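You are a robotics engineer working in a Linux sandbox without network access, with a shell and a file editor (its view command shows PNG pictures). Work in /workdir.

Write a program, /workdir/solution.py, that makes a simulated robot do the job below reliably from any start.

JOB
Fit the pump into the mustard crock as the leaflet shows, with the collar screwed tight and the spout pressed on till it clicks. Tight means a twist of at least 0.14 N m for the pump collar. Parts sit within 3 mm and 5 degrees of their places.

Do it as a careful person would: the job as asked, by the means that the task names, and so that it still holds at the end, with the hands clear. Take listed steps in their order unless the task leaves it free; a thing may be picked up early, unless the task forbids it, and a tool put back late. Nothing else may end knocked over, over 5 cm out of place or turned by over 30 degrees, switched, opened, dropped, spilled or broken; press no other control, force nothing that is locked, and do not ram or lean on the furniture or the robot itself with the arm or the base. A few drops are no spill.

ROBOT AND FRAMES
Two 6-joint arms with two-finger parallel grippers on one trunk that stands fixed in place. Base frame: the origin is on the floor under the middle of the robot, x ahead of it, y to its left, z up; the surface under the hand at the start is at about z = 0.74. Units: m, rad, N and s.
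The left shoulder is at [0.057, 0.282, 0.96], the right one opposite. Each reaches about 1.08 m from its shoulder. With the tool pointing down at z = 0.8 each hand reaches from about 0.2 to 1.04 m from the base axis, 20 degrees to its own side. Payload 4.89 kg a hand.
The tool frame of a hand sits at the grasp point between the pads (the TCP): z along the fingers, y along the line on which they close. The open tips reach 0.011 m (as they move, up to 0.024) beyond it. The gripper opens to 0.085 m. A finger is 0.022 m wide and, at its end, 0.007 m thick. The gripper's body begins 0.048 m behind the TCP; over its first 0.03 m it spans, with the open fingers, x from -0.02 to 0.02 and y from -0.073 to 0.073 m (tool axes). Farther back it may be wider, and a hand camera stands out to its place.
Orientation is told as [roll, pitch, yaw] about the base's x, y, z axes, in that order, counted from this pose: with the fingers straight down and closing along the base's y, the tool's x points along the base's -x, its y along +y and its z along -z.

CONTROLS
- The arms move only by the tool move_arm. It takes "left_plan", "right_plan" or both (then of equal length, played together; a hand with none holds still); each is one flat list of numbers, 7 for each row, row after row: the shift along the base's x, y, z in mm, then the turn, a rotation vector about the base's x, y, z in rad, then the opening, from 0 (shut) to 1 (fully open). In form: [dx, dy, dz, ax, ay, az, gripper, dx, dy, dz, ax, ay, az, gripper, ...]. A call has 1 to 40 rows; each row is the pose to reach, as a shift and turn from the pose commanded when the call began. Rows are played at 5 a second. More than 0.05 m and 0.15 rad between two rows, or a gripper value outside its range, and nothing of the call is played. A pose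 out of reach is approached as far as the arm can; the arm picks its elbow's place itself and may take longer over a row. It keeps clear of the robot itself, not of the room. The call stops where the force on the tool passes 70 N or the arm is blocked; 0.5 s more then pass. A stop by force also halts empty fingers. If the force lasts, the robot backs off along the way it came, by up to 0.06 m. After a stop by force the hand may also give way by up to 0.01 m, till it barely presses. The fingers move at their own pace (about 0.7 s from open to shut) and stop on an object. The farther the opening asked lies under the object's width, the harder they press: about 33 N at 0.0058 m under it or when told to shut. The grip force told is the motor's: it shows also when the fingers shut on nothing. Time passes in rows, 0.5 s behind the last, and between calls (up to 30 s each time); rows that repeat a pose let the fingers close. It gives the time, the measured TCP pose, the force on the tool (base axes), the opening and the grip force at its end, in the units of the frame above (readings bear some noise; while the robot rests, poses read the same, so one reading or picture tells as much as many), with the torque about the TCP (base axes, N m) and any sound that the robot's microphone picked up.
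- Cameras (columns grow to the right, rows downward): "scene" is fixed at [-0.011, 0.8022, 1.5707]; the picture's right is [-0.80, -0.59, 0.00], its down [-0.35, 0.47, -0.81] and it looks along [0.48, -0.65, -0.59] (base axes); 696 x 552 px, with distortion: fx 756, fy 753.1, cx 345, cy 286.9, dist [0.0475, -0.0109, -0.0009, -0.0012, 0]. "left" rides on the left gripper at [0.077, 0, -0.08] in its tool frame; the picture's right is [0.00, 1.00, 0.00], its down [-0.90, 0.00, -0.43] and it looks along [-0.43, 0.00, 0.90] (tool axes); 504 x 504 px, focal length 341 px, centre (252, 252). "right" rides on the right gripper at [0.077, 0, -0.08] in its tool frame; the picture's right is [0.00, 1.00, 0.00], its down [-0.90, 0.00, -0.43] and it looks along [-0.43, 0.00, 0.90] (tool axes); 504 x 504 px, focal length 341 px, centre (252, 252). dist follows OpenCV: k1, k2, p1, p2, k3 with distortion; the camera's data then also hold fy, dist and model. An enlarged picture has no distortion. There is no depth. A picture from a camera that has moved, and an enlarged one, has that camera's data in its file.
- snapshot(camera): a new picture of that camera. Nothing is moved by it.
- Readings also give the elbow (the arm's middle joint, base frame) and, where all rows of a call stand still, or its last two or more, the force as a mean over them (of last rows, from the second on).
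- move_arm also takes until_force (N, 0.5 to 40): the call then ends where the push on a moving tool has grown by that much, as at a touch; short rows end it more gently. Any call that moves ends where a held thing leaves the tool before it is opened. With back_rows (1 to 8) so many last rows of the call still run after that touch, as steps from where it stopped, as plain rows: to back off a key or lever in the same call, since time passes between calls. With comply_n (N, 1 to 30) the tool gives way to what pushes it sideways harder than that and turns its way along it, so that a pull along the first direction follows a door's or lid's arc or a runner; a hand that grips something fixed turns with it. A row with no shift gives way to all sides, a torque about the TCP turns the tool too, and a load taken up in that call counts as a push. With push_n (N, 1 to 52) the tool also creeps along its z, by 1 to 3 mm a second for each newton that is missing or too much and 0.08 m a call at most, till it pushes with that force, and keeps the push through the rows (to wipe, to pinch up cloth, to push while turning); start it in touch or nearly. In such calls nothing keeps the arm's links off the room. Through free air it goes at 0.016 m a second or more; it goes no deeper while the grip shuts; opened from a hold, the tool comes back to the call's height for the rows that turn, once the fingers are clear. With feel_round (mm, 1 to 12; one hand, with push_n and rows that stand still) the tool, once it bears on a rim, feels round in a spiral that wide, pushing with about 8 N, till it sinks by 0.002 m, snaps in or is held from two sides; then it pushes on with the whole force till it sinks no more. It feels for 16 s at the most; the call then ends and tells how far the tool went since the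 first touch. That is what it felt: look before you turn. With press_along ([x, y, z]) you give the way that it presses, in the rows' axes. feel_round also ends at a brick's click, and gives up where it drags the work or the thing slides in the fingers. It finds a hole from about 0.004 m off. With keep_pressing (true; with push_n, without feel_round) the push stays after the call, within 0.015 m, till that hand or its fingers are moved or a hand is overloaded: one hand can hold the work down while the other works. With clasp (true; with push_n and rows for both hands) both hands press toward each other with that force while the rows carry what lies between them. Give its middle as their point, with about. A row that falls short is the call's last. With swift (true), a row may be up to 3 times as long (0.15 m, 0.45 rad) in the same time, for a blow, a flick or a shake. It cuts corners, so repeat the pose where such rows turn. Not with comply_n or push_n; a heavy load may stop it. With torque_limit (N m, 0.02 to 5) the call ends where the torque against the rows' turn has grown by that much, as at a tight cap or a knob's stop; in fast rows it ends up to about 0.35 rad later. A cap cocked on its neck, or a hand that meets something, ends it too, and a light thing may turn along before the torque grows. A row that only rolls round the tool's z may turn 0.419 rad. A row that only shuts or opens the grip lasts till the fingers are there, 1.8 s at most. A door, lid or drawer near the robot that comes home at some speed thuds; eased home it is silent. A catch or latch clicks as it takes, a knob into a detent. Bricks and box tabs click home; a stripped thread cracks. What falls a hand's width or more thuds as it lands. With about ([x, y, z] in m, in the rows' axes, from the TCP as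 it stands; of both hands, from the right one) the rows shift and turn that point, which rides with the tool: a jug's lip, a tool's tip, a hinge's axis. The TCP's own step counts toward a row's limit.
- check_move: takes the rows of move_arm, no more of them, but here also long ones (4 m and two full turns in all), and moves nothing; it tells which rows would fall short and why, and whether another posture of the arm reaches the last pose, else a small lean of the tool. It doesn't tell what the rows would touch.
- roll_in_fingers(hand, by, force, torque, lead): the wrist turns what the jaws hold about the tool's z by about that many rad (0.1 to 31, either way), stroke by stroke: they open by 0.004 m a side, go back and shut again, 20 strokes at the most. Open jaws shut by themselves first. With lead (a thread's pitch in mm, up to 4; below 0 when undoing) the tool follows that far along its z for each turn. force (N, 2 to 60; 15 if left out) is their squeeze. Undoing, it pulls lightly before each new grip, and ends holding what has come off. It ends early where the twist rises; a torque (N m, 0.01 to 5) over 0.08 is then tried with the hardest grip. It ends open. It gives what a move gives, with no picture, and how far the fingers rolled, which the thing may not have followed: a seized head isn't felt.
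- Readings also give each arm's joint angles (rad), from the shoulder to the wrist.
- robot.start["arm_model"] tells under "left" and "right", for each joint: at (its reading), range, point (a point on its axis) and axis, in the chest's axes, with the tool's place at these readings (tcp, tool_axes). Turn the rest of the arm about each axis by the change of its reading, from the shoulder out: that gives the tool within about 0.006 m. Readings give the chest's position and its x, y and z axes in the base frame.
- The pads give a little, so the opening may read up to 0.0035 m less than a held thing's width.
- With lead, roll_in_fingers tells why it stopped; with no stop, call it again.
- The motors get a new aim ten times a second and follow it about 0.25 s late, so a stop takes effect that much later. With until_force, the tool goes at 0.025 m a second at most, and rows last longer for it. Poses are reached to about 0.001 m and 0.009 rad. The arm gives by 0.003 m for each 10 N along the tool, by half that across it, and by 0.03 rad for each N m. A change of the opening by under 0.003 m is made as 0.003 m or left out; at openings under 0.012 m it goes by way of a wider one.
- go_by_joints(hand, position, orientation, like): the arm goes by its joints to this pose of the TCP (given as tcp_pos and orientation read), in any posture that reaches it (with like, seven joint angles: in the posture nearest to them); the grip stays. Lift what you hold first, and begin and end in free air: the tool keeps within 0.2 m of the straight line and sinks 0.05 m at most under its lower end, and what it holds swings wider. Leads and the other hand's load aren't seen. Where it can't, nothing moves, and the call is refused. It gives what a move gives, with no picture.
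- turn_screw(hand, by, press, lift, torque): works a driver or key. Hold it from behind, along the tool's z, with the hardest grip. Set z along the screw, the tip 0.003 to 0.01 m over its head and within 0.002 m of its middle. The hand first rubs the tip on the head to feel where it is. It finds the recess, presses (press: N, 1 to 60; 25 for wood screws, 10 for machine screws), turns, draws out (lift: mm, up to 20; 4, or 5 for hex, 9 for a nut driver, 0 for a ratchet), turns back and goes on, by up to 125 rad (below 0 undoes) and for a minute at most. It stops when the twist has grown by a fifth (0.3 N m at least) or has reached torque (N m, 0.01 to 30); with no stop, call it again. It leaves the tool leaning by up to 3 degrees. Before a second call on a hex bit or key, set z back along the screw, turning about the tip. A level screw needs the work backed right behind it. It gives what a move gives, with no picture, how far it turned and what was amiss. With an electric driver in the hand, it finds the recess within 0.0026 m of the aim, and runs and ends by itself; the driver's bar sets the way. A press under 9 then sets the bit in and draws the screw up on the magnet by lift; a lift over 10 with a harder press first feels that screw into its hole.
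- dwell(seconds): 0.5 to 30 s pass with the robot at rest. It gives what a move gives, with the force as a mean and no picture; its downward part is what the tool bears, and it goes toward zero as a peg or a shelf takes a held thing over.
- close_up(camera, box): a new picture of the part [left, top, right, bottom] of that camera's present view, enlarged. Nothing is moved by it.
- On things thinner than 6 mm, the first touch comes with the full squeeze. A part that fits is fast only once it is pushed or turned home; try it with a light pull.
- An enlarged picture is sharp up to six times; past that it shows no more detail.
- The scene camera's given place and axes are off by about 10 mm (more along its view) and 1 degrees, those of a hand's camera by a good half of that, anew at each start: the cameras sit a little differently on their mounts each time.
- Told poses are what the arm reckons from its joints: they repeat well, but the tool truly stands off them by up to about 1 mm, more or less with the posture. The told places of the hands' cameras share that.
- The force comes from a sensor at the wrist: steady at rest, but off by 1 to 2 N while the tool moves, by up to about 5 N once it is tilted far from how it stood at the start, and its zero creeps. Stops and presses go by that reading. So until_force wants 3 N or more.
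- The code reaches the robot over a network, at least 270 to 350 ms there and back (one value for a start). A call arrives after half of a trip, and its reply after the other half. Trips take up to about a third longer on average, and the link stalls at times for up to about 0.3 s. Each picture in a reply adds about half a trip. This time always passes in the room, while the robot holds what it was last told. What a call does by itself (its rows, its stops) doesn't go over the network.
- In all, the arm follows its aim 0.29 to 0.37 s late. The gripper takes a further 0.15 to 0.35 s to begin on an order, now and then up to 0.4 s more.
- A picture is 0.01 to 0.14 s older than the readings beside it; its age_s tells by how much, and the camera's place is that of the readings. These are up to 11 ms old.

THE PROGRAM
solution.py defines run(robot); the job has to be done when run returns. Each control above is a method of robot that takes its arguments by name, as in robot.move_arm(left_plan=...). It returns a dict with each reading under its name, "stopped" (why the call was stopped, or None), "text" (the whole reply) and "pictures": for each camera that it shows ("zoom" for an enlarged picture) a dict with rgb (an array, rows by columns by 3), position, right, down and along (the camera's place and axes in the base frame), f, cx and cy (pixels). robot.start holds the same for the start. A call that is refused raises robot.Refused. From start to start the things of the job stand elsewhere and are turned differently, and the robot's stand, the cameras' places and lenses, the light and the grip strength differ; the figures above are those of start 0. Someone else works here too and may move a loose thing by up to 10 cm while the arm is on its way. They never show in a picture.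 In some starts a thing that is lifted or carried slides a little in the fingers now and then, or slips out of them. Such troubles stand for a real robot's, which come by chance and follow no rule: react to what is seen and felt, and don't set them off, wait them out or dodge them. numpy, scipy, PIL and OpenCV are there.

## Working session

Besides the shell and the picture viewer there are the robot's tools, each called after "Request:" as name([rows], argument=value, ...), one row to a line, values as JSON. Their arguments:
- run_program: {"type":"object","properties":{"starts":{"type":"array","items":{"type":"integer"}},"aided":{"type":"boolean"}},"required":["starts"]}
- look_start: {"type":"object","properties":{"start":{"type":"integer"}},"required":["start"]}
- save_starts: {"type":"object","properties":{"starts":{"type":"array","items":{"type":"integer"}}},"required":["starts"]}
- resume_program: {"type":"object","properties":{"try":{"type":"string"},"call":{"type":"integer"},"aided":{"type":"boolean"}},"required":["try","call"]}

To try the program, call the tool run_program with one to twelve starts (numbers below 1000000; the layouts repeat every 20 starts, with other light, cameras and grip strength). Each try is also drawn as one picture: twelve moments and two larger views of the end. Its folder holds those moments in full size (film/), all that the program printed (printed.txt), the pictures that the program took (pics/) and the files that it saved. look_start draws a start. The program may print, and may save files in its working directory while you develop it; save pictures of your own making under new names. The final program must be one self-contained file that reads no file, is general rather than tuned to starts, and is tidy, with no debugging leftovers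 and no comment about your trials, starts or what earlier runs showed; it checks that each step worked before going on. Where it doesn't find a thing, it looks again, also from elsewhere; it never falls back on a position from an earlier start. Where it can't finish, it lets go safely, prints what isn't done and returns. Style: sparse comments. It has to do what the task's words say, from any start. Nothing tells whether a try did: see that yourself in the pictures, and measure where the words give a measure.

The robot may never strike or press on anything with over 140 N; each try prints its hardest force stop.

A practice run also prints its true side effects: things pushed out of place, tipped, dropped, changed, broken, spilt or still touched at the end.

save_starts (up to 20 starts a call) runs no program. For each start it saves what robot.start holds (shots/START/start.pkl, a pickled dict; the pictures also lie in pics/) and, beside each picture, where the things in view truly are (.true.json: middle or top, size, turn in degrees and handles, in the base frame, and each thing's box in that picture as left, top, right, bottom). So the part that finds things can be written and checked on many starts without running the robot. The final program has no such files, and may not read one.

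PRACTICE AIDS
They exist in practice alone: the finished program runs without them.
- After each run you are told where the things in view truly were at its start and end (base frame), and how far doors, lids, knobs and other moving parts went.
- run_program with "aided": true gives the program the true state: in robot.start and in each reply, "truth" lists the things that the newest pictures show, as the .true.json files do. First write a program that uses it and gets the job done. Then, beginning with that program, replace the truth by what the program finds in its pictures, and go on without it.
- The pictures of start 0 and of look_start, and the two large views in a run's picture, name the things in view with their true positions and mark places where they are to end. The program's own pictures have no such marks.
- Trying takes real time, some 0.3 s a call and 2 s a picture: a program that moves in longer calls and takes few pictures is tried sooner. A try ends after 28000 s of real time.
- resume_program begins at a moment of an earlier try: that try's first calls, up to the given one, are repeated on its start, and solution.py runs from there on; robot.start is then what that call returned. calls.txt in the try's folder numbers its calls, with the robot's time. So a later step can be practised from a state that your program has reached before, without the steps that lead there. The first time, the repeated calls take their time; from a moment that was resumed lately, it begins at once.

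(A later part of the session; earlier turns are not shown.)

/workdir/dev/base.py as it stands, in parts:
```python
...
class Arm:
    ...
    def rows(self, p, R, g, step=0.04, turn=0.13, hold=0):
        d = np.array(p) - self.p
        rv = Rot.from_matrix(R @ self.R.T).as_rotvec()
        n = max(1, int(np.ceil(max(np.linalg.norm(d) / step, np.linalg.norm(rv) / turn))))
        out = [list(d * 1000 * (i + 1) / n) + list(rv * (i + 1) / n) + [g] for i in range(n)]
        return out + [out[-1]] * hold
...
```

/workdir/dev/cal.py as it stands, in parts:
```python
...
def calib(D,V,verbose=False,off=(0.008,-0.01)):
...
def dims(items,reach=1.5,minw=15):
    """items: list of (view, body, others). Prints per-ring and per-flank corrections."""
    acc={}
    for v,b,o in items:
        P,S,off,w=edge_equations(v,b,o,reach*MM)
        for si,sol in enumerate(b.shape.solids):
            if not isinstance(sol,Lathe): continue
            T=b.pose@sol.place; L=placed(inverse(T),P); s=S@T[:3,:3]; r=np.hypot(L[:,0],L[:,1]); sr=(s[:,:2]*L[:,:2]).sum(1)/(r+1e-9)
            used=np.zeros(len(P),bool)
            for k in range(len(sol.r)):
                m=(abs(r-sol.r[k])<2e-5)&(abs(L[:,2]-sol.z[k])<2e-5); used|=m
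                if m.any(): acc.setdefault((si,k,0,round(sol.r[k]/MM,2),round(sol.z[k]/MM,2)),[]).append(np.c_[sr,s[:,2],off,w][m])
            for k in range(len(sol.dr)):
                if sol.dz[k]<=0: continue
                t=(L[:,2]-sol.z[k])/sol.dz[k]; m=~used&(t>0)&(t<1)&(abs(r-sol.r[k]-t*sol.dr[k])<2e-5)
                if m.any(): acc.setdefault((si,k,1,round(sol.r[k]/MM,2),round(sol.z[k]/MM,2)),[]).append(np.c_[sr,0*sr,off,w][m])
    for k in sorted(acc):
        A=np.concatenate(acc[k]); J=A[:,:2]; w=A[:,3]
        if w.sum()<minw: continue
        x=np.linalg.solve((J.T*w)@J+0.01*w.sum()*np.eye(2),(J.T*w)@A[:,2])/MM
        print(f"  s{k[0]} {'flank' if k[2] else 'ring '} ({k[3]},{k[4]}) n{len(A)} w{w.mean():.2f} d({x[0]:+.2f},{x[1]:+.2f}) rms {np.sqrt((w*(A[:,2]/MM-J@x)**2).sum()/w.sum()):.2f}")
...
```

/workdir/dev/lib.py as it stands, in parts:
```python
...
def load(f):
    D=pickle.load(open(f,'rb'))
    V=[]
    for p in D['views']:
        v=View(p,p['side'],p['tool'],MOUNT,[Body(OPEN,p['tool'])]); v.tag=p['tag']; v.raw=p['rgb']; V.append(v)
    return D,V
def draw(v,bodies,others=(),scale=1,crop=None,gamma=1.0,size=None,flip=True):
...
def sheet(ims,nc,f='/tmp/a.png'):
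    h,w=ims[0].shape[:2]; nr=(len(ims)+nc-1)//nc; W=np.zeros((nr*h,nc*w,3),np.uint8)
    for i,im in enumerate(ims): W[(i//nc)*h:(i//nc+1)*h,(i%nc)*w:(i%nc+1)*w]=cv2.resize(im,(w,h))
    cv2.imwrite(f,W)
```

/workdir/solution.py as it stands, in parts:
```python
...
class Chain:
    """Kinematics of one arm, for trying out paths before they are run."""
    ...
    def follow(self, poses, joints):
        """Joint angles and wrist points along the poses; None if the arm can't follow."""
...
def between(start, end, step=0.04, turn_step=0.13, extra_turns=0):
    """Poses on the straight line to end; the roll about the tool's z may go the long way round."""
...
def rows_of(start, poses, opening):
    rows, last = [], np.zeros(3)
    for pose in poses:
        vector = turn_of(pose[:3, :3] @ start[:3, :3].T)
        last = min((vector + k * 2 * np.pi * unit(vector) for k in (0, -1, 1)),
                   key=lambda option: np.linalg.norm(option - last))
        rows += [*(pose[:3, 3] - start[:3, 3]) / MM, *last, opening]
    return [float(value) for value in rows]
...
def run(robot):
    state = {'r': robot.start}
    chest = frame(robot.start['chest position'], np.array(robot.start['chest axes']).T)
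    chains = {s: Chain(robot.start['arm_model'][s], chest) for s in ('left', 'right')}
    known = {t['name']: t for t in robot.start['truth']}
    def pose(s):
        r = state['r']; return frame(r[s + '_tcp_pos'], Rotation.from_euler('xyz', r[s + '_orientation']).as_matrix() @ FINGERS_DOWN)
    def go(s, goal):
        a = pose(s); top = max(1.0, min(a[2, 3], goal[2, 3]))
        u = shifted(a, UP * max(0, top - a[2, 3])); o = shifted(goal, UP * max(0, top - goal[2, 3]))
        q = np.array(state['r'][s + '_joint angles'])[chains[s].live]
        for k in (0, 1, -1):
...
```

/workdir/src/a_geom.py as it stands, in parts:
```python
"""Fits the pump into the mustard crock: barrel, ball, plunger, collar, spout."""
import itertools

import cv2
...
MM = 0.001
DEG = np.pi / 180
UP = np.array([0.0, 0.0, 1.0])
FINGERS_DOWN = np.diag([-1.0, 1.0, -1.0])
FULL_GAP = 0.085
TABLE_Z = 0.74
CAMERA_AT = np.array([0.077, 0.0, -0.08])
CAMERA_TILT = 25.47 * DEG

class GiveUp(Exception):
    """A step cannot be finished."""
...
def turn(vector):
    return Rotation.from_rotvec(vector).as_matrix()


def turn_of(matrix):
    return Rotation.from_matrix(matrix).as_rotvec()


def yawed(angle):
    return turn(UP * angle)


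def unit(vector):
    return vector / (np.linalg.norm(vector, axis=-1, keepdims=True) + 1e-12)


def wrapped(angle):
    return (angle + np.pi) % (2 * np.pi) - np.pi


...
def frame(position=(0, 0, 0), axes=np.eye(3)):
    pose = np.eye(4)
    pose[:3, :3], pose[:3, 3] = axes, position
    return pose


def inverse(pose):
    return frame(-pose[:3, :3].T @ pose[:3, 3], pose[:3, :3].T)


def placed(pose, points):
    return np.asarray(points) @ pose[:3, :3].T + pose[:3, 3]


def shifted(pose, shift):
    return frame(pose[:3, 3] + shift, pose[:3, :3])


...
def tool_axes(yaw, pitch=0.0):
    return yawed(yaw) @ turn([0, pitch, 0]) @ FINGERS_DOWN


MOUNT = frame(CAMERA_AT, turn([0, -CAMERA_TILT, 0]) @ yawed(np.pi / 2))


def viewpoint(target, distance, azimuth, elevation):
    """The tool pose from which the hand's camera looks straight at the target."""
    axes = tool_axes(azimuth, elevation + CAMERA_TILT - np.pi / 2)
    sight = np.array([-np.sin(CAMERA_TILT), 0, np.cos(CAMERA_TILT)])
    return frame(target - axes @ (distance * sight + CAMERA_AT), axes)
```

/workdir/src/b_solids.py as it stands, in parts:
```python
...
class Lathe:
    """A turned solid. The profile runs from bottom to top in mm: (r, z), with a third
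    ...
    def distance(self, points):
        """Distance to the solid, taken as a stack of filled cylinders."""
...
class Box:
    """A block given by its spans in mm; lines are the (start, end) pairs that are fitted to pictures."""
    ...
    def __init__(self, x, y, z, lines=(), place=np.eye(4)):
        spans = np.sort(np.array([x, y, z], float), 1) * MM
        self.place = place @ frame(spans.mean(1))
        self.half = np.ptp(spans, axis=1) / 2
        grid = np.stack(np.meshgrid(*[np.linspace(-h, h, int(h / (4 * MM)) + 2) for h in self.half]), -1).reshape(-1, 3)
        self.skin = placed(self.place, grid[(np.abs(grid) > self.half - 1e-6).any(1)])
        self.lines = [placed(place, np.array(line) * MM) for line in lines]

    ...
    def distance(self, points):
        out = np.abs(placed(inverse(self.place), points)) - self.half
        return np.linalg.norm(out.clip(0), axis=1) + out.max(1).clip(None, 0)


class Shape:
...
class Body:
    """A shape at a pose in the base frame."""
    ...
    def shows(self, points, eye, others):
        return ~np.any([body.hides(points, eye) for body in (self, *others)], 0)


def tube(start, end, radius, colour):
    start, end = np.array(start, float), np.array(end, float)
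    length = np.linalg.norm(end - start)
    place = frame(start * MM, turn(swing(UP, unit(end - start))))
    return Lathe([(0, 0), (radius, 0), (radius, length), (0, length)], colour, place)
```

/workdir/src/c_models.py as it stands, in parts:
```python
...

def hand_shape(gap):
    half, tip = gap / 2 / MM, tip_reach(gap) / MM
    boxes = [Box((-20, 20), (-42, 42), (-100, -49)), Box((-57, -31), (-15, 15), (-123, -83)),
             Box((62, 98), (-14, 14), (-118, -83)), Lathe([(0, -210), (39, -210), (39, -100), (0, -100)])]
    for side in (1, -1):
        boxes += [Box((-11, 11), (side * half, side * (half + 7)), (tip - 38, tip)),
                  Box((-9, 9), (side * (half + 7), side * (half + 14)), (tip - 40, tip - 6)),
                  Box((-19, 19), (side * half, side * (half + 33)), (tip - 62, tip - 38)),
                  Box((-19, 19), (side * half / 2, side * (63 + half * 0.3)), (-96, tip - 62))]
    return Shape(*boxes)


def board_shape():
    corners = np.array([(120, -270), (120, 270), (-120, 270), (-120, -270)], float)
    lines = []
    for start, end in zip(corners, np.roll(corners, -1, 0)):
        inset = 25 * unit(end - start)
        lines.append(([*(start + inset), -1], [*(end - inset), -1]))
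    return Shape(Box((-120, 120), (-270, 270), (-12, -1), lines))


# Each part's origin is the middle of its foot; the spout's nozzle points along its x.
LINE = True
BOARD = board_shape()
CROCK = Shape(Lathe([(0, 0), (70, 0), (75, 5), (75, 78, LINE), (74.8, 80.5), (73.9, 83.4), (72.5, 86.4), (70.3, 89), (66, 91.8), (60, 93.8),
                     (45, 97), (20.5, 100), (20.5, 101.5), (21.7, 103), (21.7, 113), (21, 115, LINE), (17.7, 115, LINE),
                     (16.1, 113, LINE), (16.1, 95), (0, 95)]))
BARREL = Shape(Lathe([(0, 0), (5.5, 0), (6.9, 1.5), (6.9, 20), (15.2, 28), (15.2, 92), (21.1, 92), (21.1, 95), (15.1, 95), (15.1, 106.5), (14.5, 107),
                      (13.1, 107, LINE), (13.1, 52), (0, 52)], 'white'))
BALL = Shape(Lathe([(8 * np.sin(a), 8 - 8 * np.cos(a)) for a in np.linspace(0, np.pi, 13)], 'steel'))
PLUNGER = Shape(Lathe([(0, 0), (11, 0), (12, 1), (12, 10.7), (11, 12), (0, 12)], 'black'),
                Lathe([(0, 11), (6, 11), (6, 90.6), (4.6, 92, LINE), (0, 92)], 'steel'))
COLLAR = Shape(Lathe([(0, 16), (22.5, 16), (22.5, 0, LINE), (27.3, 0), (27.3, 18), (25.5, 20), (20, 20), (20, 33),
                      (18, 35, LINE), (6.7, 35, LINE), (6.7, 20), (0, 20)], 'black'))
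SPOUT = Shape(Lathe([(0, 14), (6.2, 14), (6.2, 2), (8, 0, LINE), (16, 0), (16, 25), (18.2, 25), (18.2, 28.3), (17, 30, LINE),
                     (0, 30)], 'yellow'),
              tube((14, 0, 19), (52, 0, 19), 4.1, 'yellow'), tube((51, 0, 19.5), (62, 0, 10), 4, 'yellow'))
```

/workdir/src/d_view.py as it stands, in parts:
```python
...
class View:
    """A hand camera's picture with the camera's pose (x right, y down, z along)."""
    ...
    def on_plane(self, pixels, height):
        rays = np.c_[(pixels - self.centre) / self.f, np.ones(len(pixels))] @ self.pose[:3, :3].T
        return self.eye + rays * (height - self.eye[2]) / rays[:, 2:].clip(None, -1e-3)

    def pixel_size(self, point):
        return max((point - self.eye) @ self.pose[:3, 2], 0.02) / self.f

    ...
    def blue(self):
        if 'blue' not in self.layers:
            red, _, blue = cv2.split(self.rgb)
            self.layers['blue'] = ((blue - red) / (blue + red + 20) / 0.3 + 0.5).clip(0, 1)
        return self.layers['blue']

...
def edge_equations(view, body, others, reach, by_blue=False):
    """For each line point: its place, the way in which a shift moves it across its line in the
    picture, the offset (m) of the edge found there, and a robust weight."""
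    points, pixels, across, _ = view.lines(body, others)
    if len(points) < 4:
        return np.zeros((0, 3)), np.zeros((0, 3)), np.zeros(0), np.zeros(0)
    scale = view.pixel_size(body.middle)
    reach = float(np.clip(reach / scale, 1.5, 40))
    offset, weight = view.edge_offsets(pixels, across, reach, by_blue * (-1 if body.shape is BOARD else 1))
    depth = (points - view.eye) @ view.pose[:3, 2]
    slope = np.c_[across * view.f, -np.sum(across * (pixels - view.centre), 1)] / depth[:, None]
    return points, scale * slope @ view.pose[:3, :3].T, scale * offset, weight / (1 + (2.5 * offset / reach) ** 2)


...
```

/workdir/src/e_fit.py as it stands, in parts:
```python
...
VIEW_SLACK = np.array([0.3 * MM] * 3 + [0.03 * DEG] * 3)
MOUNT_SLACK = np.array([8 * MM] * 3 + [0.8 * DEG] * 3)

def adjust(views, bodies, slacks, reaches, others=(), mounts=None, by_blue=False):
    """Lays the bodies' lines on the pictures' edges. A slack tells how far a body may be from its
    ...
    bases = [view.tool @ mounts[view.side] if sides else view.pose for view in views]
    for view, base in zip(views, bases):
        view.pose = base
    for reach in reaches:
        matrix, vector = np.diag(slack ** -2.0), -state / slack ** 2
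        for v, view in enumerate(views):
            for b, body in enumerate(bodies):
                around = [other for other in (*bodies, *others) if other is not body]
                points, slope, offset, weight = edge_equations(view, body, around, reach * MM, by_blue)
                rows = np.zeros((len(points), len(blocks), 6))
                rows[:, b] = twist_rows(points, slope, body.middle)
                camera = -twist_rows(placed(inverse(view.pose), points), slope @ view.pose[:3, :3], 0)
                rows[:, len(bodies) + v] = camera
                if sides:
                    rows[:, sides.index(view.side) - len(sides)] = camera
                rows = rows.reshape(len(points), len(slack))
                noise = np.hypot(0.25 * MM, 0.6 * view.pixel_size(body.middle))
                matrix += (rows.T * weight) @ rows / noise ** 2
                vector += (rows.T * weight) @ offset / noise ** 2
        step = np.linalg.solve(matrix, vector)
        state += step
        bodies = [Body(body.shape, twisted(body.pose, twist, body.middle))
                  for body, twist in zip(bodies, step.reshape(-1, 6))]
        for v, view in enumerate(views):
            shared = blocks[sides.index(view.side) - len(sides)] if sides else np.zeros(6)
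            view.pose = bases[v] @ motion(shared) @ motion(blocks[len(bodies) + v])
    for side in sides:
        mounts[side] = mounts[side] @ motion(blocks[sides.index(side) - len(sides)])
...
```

```bash
cd /workdir && cat > dev/dims2.py <<'E'
exec(open('/workdir/dev/cal.py').read().split("if __name__")[0])
SH={'pump barrel':BARREL,'pump plunger':PLUNGER,'pump collar':COLLAR,'pump spout':SPOUT}
it={n:[] for n in SH}; ims={n:[] for n in it}
for st in (7,8,9,16):
    D,V=load(f'runs/011_start{st}/data.pkl')
    VIEW_SLACK=np.array([0.3 * MM] * 3 + [0.03 * DEG] * 3)
    (cr,bo),m,cv=calib(D,V,False)
    VIEW_SLACK=np.array([2*MM,2*MM,0.01*MM,1e-6,1e-6,1e-6])
    for n,sh in SH.items():
        t=D['truth'][n]; vs=[v for v in V if v.tag==n]
        if t['tilt']: continue
        y=(t['yaw']-90)*DEG; P=np.array([*t['centre'][:2],t['foot_top_z'][0]])
        if sh is SPOUT: P-=0.0235*np.array([np.cos(y),np.sin(y),0])
        b=Body(sh,frame(P,yawed(y)))
        b,=adjust(vs,[b],[np.r_[[1e-6]*3,1e-5,1e-5,0.02]],(3,2,2,1.5,1,1,.7),others=[cr])
        it[n]+=[(v,b,[cr]) for v in vs]; ims[n]+=[draw(v,[b],[cr],size=640,gamma=0.7,crop=sh.radius*1.05) for v in vs]
for n in it:
    print(n); dims(it[n],1.0)
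sheet(ims['pump barrel'][6:8]+ims['pump collar'][6:8]+ims['pump spout'][3:5],3)
E
python3 dev/dims2.py
```

```text
pump barrel
  s0 ring  (6.9,1.5) n112 w0.75 d(+0.03,-0.18) rms 0.12
  s0 flank (6.9,1.5) n92 w0.67 d(+0.19,+0.00) rms 0.13
  s0 ring  (15.2,28.0) n217 w0.51 d(+0.34,-0.12) rms 0.16
  s0 flank (15.2,28.0) n466 w0.51 d(+0.33,+0.00) rms 0.16
  s0 ring  (21.1,92.0) n256 w0.41 d(+0.15,-0.28) rms 0.25
  s0 ring  (21.1,95.0) n302 w0.39 d(+0.28,+0.33) rms 0.29
  s0 flank (15.1,95.0) n144 w0.37 d(+0.07,+0.00) rms 0.35
  s0 ring  (15.1,106.5) n333 w0.57 d(-0.01,+0.37) rms 0.23
  s0 ring  (14.5,107.0) n66 w0.54 d(+0.26,+0.19) rms 0.09
  s0 ring  (13.1,107.0) n660 w0.59 d(+0.10,+0.07) rms 0.27
pump plunger
  s0 ring  (12.0,1.0) n129 w0.92 d(-0.06,+0.04) rms 0.08
  s0 flank (12.0,1.0) n72 w0.93 d(-0.04,+0.00) rms 0.09
  s0 ring  (12.0,10.7) n118 w0.94 d(-0.02,-0.09) rms 0.07
  s1 flank (6.0,11.0) n624 w0.84 d(-0.00,+0.00) rms 0.12
  s1 ring  (6.0,90.6) n61 w0.83 d(+0.02,-0.24) rms 0.11
  s1 ring  (4.6,92.0) n120 w0.89 d(+0.03,-0.00) rms 0.10
pump collar
  s0 ring  (27.3,0.0) n212 w0.31 d(+0.31,-0.63) rms 0.25
  s0 flank (27.3,0.0) n80 w0.47 d(+0.25,+0.00) rms 0.33
  s0 ring  (27.3,18.0) n341 w0.62 d(+0.26,-0.57) rms 0.24
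  s0 ring  (20.0,20.0) n27 w0.82 d(+0.08,+0.07) rms 0.09
  s0 flank (20.0,20.0) n120 w0.82 d(+0.07,+0.00) rms 0.10
  s0 ring  (20.0,33.0) n373 w0.76 d(+0.07,-0.07) rms 0.09
  s0 ring  (18.0,35.0) n684 w0.75 d(+0.06,+0.07) rms 0.08
  s0 ring  (6.7,35.0) n348 w0.95 d(+0.04,+0.07) rms 0.05
pump spout
  s0 ring  (16.0,0.0) n110 w0.94 d(+0.08,+0.14) rms 0.06
  s0 flank (16.0,0.0) n61 w0.85 d(+0.09,+0.00) rms 0.11
  s0 ring  (18.2,25.0) n125 w0.64 d(+0.22,+0.07) rms 0.11
  s0 ring  (18.2,28.3) n156 w0.57 d(+0.36,-0.23) rms 0.11
  s0 ring  (17.0,30.0) n342 w0.71 d(+0.10,-0.11) rms 0.15
  s1 flank (4.1,0.0) n253 w0.93 d(+0.02,+0.00) rms 0.08
  s2 flank (4.0,0.0) n97 w0.72 d(+0.12,+0.00) rms 0.21
  s2 ring  (4.0,14.53) n52 w0.69 d(+0.09,+0.31) rms 0.14
```

View /tmp/a.png

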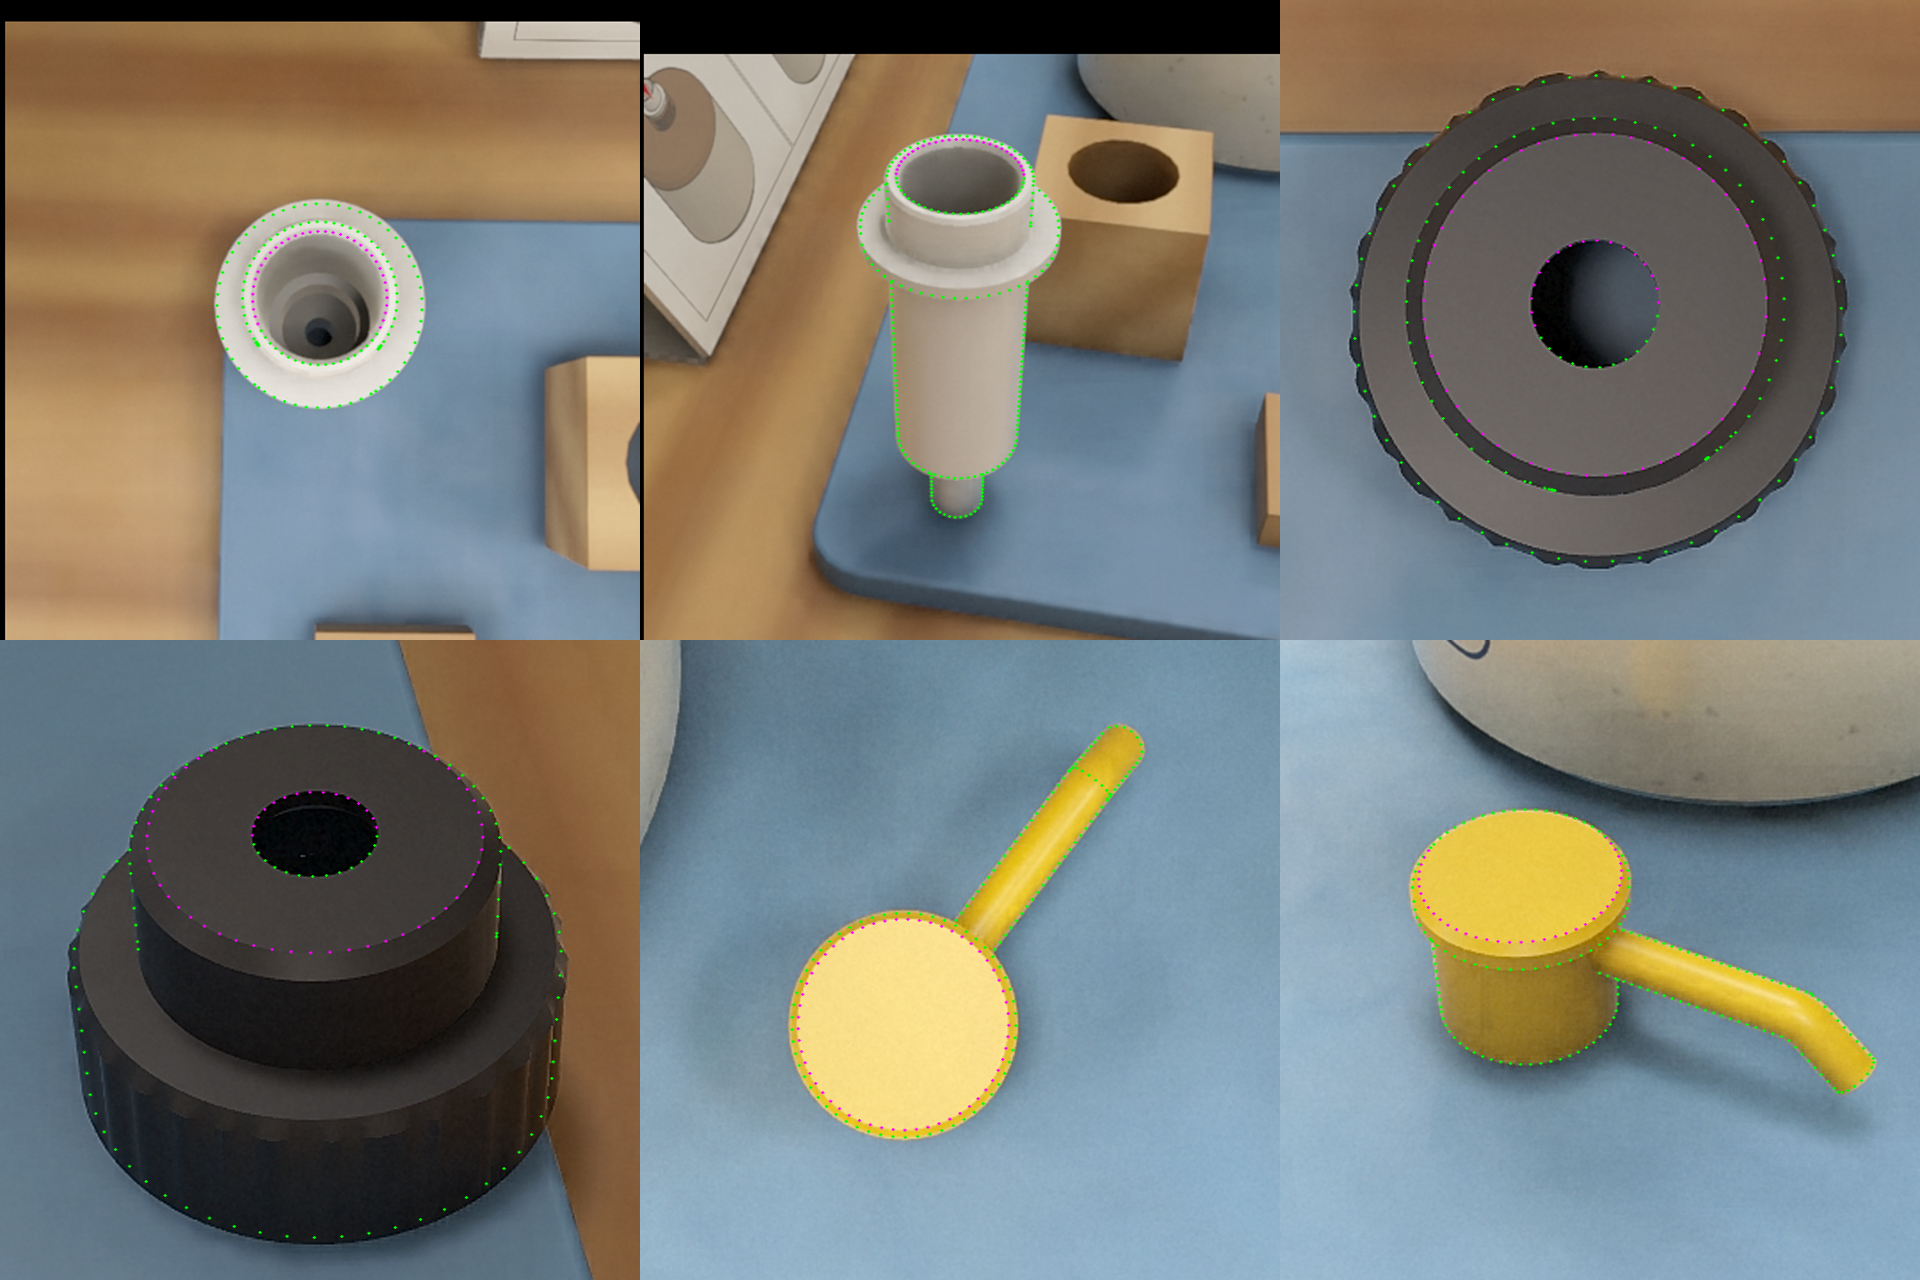

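```bash
cd /workdir && python3 - <<'E'
import pickle,numpy as np
S=pickle.load(open('shots/0/start.pkl','rb'))
print(np.round(S['arm_model']['left']['range'],2).tolist()); print(np.round(S['arm_model']['left']['point'],3).tolist())
s=open('src/c_models.py').read()
i=s.index("def board_shape")
s=s[:i]+'''def board_shape():
    corners = np.array([(120, -270), (120, 270), (-120, 270), (-120, -270)], float)
    lines = []
    for start, end in zip(corners, np.roll(corners, -1, 0)):
        inset = 25 * unit(end - start)
        lines.append(([*(start + inset), -1], [*(end - inset), -1]))
    return Shape(Box((-120, 120), (-270, 270), (-12, -1), lines))


# The board's origin is the middle of its top, with x toward the leaflet behind it.
BOARD_THICKNESS = 12 * MM
CUP_SEAT = np.array([-60, 140, 7]) * MM
BOARD = board_shape()
STANDS = Shape(Box((24, 76), (124, 176), (0, 50)), Box((-43, 3), (197, 243), (0, 14)),
               Lathe([(0, 0), (9.5, 0), (9.5, 9), (0, 9)], place=frame(CUP_SEAT * (1, 1, 0))))
LEAFLET_ROOM = Shape(Box((0, 200), (-340, 340), (0, 305), place=frame((0.127, 0, -0.012), turn([0, 27 * DEG, 0]))))

# Each part's origin is the middle of its foot; the spout's nozzle points along its x.
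LINE = True
CROCK = Shape(Lathe([(0, 0), (70, 0), (75.1, 5.2), (75, 78, LINE), (74.6, 80.6), (73.8, 83.4), (72.4, 86.5),
                     (70.5, 89), (66, 91.8), (60, 93.8), (45, 97), (20.5, 100), (20.5, 101.5), (21.7, 103),
                     (21.6, 113.4), (21, 115, LINE), (17.7, 115, LINE), (16.1, 113, LINE), (16.1, 95), (0, 95)]))
BARREL = Shape(Lathe([(0, 0), (5.5, 0), (7, 1.4), (7, 20), (15.55, 28), (15.55, 91.7), (21.4, 91.7), (21.4, 95.3),
                      (15.3, 95.3), (15.3, 106.6), (14.7, 107.2), (13.1, 107.1, LINE), (13.1, 52), (0, 52)], 'white'))
BALL = Shape(Lathe([(8 * np.sin(a), 8 - 8 * np.cos(a)) for a in np.linspace(0, np.pi, 13)], 'steel'))
PLUNGER = Shape(Lathe([(0, 0), (11, 0), (12, 1), (12, 10.6), (11, 12), (0, 12)], 'black'),
                Lathe([(0, 11), (6, 11), (6, 90.4), (4.6, 92, LINE), (0, 92)]))
COLLAR = Shape(Lathe([(0, 16), (22.5, 16), (22.5, 0, LINE), (27.8, 0), (27.8, 17.5), (26, 20), (20.1, 20),
                      (20.1, 33), (18, 35, LINE), (6.75, 35, LINE), (6.75, 20), (0, 20)], 'black'))
SPOUT = Shape(Lathe([(0, 14), (6.2, 14), (6.2, 2), (8, 0, LINE), (16.1, 0), (16.1, 25), (18.5, 25), (18.5, 28.2),
                     (17.1, 30, LINE), (0, 30)], 'yellow'),
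              tube((14, 0, 19), (52, 0, 19), 4.1, 'yellow'), tube((51, 0, 19.5), (62.2, 0, 9.8), 4.1, 'yellow'))
'''
s=s.replace("def hand_shape(gap):\n","@functools.lru_cache(None)\ndef hand_shape(gap):\n")
open('src/c_models.py','w').write(s)
s=open('src/a_geom.py').read()
s=s.replace("import itertools\n","import functools\nimport itertools\n")
s=s.replace("CAMERA_AT = np.array([0.077, 0.0, -0.08])","CAMERA_AT = np.array([0.077, 0.0, -0.08])")
i=s.index("MOUNT = ")
s=s[:i]+'''MOUNT = frame(CAMERA_AT, turn([0, -CAMERA_TILT, 0]) @ yawed(np.pi / 2))


def viewpoint(target, distance, azimuth, elevation):
    """The tool pose from which the hand's camera looks straight at the target (angles in degrees)."""
    axes = tool_axes(azimuth * DEG, (elevation - 90) * DEG + CAMERA_TILT)
    return frame(target - axes @ (distance * MOUNT[:3, 2] + CAMERA_AT), axes)
'''
s=s.replace("TABLE_Z = 0.74\n","TABLE_Z = 0.74\nSIDES = {'left': 1, 'right': -1}\n")
open('src/a_geom.py','w').write(s)
s=open('src/b_solids.py').read()
s=s.replace('''        grid = np.stack(np.meshgrid(*[np.linspace(-h, h, int(h / (4 * MM)) + 2) for h in self.half]), -1).reshape(-1, 3)
''','''        ticks = [np.linspace(-half, half, min(int(half / (4 * MM)) + 2, 12)) for half in self.half]
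        grid = np.stack(np.meshgrid(*ticks), -1).reshape(-1, 3)
''')
open('src/b_solids.py','w').write(s)
s=open('src/d_view.py').read()
s=s.replace("points, pixels, across, _ = view.lines(body, others)\n    if len(points) < 4:\n        return np.zeros((0, 3)), np.zeros((0, 3)), np.zeros(0), np.zeros(0)","points, pixels, across, outline = view.lines(body, others)\n    if len(points) < 4:\n        return np.zeros((0, 3)), np.zeros((0, 3)), np.zeros(0), np.zeros(0), np.zeros(0)")
s=s.replace("weight / (1 + (2.5 * offset / reach) ** 2)\n","weight / (1 + (2.5 * offset / reach) ** 2), outline\n")
open('src/d_view.py','w').write(s)
s=open('src/e_fit.py').read()
s=s.replace("points, slope, offset, weight = edge","points, slope, offset, weight, outline = edge")
s=s.replace('''                noise = np.hypot(0.25 * MM, 0.6 * view.pixel_size(body.middle))
                matrix += (rows.T * weight) @ rows / noise ** 2
                vector += (rows.T * weight) @ offset / noise ** 2
''','''                weight = weight / np.hypot(0.25 * MM, 0.6 * view.pixel_size(body.middle)) ** 2
                # An outline may look a little swollen all round; that says nothing about its distance.
                swell = weight * outline
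                weighted = rows.T * weight - np.outer(swell @ rows, swell) / (swell.sum() + SWELL ** -2)
                matrix += weighted @ rows
                vector += weighted @ offset
''').replace("MOUNT_SLACK = ","SWELL = 0.15 * MM\nMOUNT_SLACK = ")
open('src/e_fit.py','w').write(s)
s=open('dev/cal.py').read()
s=s.replace("P,S,off,w=edge","P,S,off,w,_=edge")
open('dev/cal.py','w').write(s)
E
cat > src/m_arms.py <<'E'


class Arms:
    """The robot's calls, with the newest readings."""

    def __init__(self, robot):
        self.robot, self.reading = robot, robot.start
        chest = frame(robot.start['chest position'], np.array(robot.start['chest axes']).T)
        self.chains = {side: Chain(robot.start['arm_model'][side], chest) for side in SIDES}
        self.mounts = dict.fromkeys(SIDES, MOUNT)
        self.openings = {side: self.gap(side) for side in SIDES}

    def call(self, name, **arguments):
        reply = getattr(self.robot, name)(**arguments)
        self.reading = {**self.reading, 'heard': None, **reply}
        return reply

    def tool(self, side):
        axes = Rotation.from_euler('xyz', self.reading[side + '_orientation']).as_matrix()
        return frame(self.reading[side + '_tcp_pos'], axes @ FINGERS_DOWN)

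    def gap(self, side):
        return float(np.clip(self.reading[side + '_finger_gap'], 0, FULL_GAP))

    def joints(self, side):
        return np.array(self.reading[side + '_joint angles'])[self.chains[side].live]

    def hand(self, side):
        return Body(hand_shape(round(self.gap(side), 3)), self.tool(side))

    def play(self, side, poses, opening=None, **options):
        """Runs the tool through the poses; tells why it stopped early, if it did."""
        if opening is not None:
            self.openings[side] = opening
        start = self.tool(side)
        for first in range(0, len(poses), MOST_ROWS):
            batch = poses[first:first + MOST_ROWS]
            plan = rows_of(start, batch, min(self.openings[side] / FULL_GAP, 1))
            stopped = self.call('move_arm', **{side + '_plan': plan}, **options)['stopped']
            if stopped:
                return stopped
            start = batch[-1]
        return None

    def line(self, side, goal, step=0.03, **options):
        return self.play(side, between(self.tool(side), goal, step), **options)

    def jaws(self, side, opening):
        self.play(side, [self.tool(side)] * 3, opening)

    def in_reach(self, side, poses):
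        stride = len(poses) // (MOST_ROWS - 1) + 1
        plan = rows_of(self.tool(side), poses[stride - 1::stride] + poses[-1:], min(self.openings[side] / FULL_GAP, 1))
        try:
            return 'fall short' not in self.robot.check_move(**{side + '_plan': plan})['text']
        except self.robot.Refused:
            return False

    def look(self, side, points=None):
        """A picture from the hand's camera, enlarged round the points if there are any."""
        if points is None:
            picture = self.call('snapshot', camera=side)['pictures'][side]
        else:
            local = placed(inverse(self.tool(side) @ self.mounts[side]), points)
            pixels = (local[:, :2] / local[:, 2:].clip(0.02) * FOCAL + PICTURE / 2).clip(0, PICTURE)
            half = int(np.clip(np.ptp(pixels, axis=0).max() / 2 + 12, PICTURE / 10, PICTURE / 2))
            middle = ((pixels.min(0) + pixels.max(0)) / 2).clip(half, PICTURE - half).astype(int)
            box = [int(edge) for edge in (*middle - half, *middle + half)]
            picture = self.call('close_up', camera=side, box=box)['pictures']['zoom']
        return View(picture, side, self.tool(side), self.mounts[side], [self.hand(each) for each in SIDES])
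E
sed -i 's/^SIDES = /MOST_ROWS = 40\nPICTURE, FOCAL = 504, 341\nSIDES = /' src/a_geom.py
cat > src/n_room.py <<'E'


# ---------------------------------------------------------------- getting about

class Room:
    """What is known to stand on the table, and ways round it."""

    def __init__(self, arms):
        self.arms = arms
        self.things = {}
        self.table_z = TABLE_Z

    def bodies(self, *without):
        return [body for name, body in self.things.items() if name not in without]

    def occluders(self, *without):
        return self.bodies('leaflet', *without)

    def clearance(self, points, poses, *without):
        """The least distance to the room of tool-frame points carried through the poses."""
        points = np.concatenate([placed(pose, points) for pose in poses])
        return min(points[:, 2].min() - self.table_z, *(body.distance(points) for body in self.bodies(*without)), 1)

    def follows(self, side, poses, joints):
        """The joints at the end of the poses, if the arm gets there with its wrist clear."""
        result = self.arms.chains[side].follow(poses, joints)
        if result is None:
            return None
        wrists = result[1].reshape(-1, 3)
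        gaps = [wrists[:, 2].min() - self.table_z, *(body.distance(wrists, 0.1) for body in self.bodies())]
        return result[0] if min(gaps) > WRIST_RADIUS else None

    def routes(self, side, start, goal, joints, points, *without):
        """Ways from start to goal that keep the points clear, each with the joints at its end."""
        margin = min(0.02, self.clearance(points, [start, goal], *without) - 2 * MM)
        lowest = max(start[2, 3], goal[2, 3])
        for height in (None, *(max(lowest, self.table_z + rise) for rise in (0.2, 0.28, 0.36))):
            stops = [start, goal]
            if height:
                stops[1:1] = [shifted(pose, UP * (height - pose[2, 3])) for pose in stops]
            for extra_turns in (0, 1, -1):
                poses = [pose for k, pair in enumerate(zip(stops, stops[1:]))
                         for pose in between(*pair, extra_turns=extra_turns * (2 * k + 2 == len(stops)))]
                if margin > 0 and self.clearance(points, poses, *without) >= margin:
                    end = self.follows(side, poses, joints)
                    if end is not None:
                        yield poses, end
                elif not extra_turns:
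                    break

    def go(self, side, goal, opening=FULL_GAP):
        """Takes the empty hand to the goal; False if there is no way."""
        points = hand_shape(round(opening, 3)).skin
        for poses, _ in self.routes(side, self.arms.tool(side), goal, self.arms.joints(side), points):
            if self.arms.in_reach(side, poses):
                self.arms.play(side, poses + [goal], opening)
                return np.linalg.norm(self.arms.tool(side)[:3, 3] - goal[:3, 3]) < 0.01
        return False

    def park(self, side):
        spot = np.array([0.45, 0.42 * SIDES[side], self.table_z + 0.36])
        if np.linalg.norm(self.arms.tool(side)[:3, 3] - spot) > 0.01:
            any(self.go(side, frame(spot, tool_axes(yaw))) for yaw in (0, -SIDES[side], SIDES[side]))

    def views(self, side, aims):
        """Pictures from those of the (target, distance, azimuth, elevation) that the hand gets to."""
        self.park(other(side))
        return [self.arms.look(side) for aim in aims if self.go(side, viewpoint(*aim))]


def other(side):
    return 'right' if side == 'left' else 'left'
E
sed -i 's/^SIDES = /WRIST_RADIUS = 0.075\nSIDES = /' src/a_geom.py
cat > src/o_survey.py <<'E'


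# ---------------------------------------------------------------- the first look round

def board_in(views):
    """The board's pose from the blue in the pictures; None unless all of it shows."""
    points = []
    for view in views:
        count, labels, stats, _ = cv2.connectedComponentsWithStats(
            cv2.erode((view.blue() > 0.65).astype(np.uint8), np.ones((5, 5), np.uint8)))
        for label in range(1, count):
            if stats[label, cv2.CC_STAT_AREA] > 1500:
                pixels = np.argwhere(labels == label)[::5, ::-1]
                points.append(view.on_plane(pixels, TABLE_Z + BOARD_THICKNESS)[:, :2])
    if not points:
        return None
    middle, size, angle = cv2.minAreaRect(np.concatenate(points).astype(np.float32))
    if np.abs(np.sort(size) - (0.24, 0.54)).max() > 0.06:
        return None
    yaw = wrapped(2 * (angle + 90 * (size[0] > size[1])) * DEG) / 2
    return frame((*middle, TABLE_Z + BOARD_THICKNESS), yawed(yaw))


def survey(room):
    """Finds the board and the crock, and how each camera sits on its hand. Returns the pictures."""
    arms, views = room.arms, []
    for ahead, aside in ((0.57, 0.17), (0.57, 0.36), (0.7, 0.05), (0.45, 0.2)):
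        for side, sign in SIDES.items():
            views += room.views(side, [((ahead, aside * sign, TABLE_Z), 0.44, 0, 90)])
        board = board_in(views)
        if board is not None:
            break
    else:
        raise GiveUp('the board was not found')
    room.things = {'board': Body(BOARD, board), 'stands': Body(STANDS, board), 'crock': Body(CROCK, board),
                   'leaflet': Body(LEAFLET_ROOM, board)}
    for side in reversed(SIDES):
        sign = SIDES[side]
        flank, middle = placed(board, [(-0.03, 0.18 * sign, 0.01), (-0.02, 0.03 * sign, 0.06)])
        views += room.views(side, [(flank, 0.38, -80 * sign, 55), (middle, 0.32, -80 * sign, 40),
                                   (middle, 0.3, -150 * sign, 65), (middle, 0.3, 0, 90),
                                   (middle, 0.3, 70 * sign, 65), ((flank + middle) / 2, 0.34, 0, 48)])
    slack = np.array([0.02, 0.02, 0.005, 1e-5, 1e-5, 0.05])
    bodies, stands = [room.things['crock'], room.things['board']], [room.things['stands']]
    bodies = adjust(views, bodies, [slack] * 2, (30, 25, 20, 12, 8, 5, 4), stands, arms.mounts, by_blue=True)
    stands = [Body(STANDS, bodies[1].pose)]
    crock, board = adjust(views, bodies, [slack] * 2, (3, 2.5, 2, 2, 1.5, 1.5), stands, arms.mounts)
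    room.things.update(board=board, crock=crock, stands=Body(STANDS, board.pose),
                       leaflet=Body(LEAFLET_ROOM, board.pose))
    room.table_z = crock.pose[2, 3] - BOARD_THICKNESS
    return views
E
cat > dev/collect.py <<'E'
import pickle
def run(robot):
    D=[]; known={t['name']:t for t in robot.start['truth']}
    arms=Arms(robot); room=Room(arms); call=arms.call
    def spy(name,**k):
        r=call(name,**k)
        for t in r.get('truth',[]): known[t['name']]=t
        for p in r.get('pictures',{}).values():
            D.append(dict(p,side=k['camera'],tag='cal',tool=arms.tool(k['camera']),hands=[(arms.gap(s),arms.tool(s)) for s in SIDES]))
        return r
    arms.call=spy
    V=survey(room)
    c=room.things['crock']; print(len(V),np.round((c.pose[:3,3]-[*known['mustard crock']['centre'][:2],0.752])/MM,2))
    for d,v in zip(D,V): d['pose']=v.pose
    pickle.dump(dict(views=D,truth=known,things={n:b.pose for n,b in room.things.items()},mounts=arms.mounts),open('data.pkl','wb'))
    v=arms.look('left',np.array([known['valve ball']['centre']])); p=D[-1]
    print(v.f,v.centre,np.round(turn_of((v.tool@MOUNT)[:3,:3].T@np.column_stack([p[a] for a in ('right','down','along')]))/DEG,2))
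E
cat > dev/mk.sh <<'E'
#!/bin/sh
cd /workdir && cat src/*.py "$@" > solution.py && python3 -m py_compile solution.py && wc -l solution.py
E
chmod +x dev/mk.sh; dev/mk.sh dev/collect.py
```

```text
[[-2.97, 2.97], [-1.66, 1.95], [0.0, 0.0], [0.03, 2.86], [-1.15, 4.76], [-2.97, 2.97], [-3.05, 3.05]]
[[0.06, 0.42, 0.0], [0.057, 0.282, 0.0], [0.057, 0.282, 0.0], [0.057, 0.413, 0.425], [0.448, 0.406, 0.403], [0.446, 0.279, 0.403], [0.546, 0.277, 0.303]]
785 solution.py
```

Request:
run_program(starts=[1,3], aided=true)

```text
start 1: the program ran to its end; ended at 70 s after 49 calls; force stops 0; side effects: none; picture: runs/012_start1/film.png
truly, at the start (base frame, m): pump barrel middle [0.625, 0.212, 0.805], turned -106.0 degrees; valve ball middle [0.532, 0.125, 0.767], turned -90.0 degrees; pump plunger middle [0.407, 0.148, 0.749], turned 70.0 degrees; pump collar middle [0.667, -0.145, 0.769], turned 16.0 degrees; pump spout middle [0.571, -0.198, 0.767], turned -7.0 degrees; mustard crock middle [0.592, -0.015, 0.809], turned -90.0 degrees; blue prep board middle [0.592, -0.015, 0.771], turned -90.0 degrees; mustard pump leaflet middle [0.834, 0.063, 0.873], turned -92.0 degrees
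truly, at the end (base frame, m): pump barrel middle [0.625, 0.212, 0.805], turned -106.0 degrees; valve ball middle [0.532, 0.125, 0.767], turned -90.0 degrees; pump plunger middle [0.407, 0.148, 0.749], turned 70.0 degrees; pump collar middle [0.667, -0.145, 0.769], turned 16.0 degrees; pump spout middle [0.571, -0.198, 0.767], turned -7.0 degrees; mustard crock middle [0.592, -0.015, 0.809], turned -90.0 degrees; blue prep board middle [0.592, -0.015, 0.771], turned -90.0 degrees; mustard pump leaflet middle [0.834, 0.063, 0.873], turned -92.0 degrees
14 [-0.18  0.27  0.79]
1719.1 [ 75.1 432.9] [ 0.04 -0.03  0.09]

start 3: the program ran to its end; ended at 69 s after 49 calls; force stops 0; side effects: none; picture: runs/012_start3/film.png
truly, at the start (base frame, m): pump barrel middle [0.691, 0.03, 0.805], turned 41.0 degrees; valve ball middle [0.532, 0.025, 0.767], turned -90.0 degrees; pump plunger middle [0.539, 0.138, 0.798], turned -131.0 degrees; pump collar middle [0.631, -0.326, 0.769], turned 65.0 degrees; pump spout middle [0.485, -0.263, 0.767], turned -113.0 degrees; mustard crock middle [0.592, -0.115, 0.809], turned -90.0 degrees; blue prep board middle [0.592, -0.115, 0.771], turned -90.0 degrees; mustard pump leaflet middle [0.833, -0.061, 0.873], turned -90.0 degrees
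truly, at the end (base frame, m): pump barrel middle [0.691, 0.03, 0.805], turned 41.0 degrees; valve ball middle [0.532, 0.025, 0.767], turned -90.0 degrees; pump plunger middle [0.539, 0.138, 0.798], turned -131.0 degrees; pump collar middle [0.631, -0.326, 0.769], turned 65.0 degrees; pump spout middle [0.485, -0.263, 0.767], turned -113.0 degrees; mustard crock middle [0.592, -0.115, 0.809], turned -90.0 degrees; blue prep board middle [0.592, -0.115, 0.771], turned -90.0 degrees; mustard pump leaflet middle [0.833, -0.061, 0.873], turned -90.0 degrees
14 [-0.06  0.26  0.22]
1719.1 [ 75.1 473.3] [ 0.03  0.08 -0.01]
```

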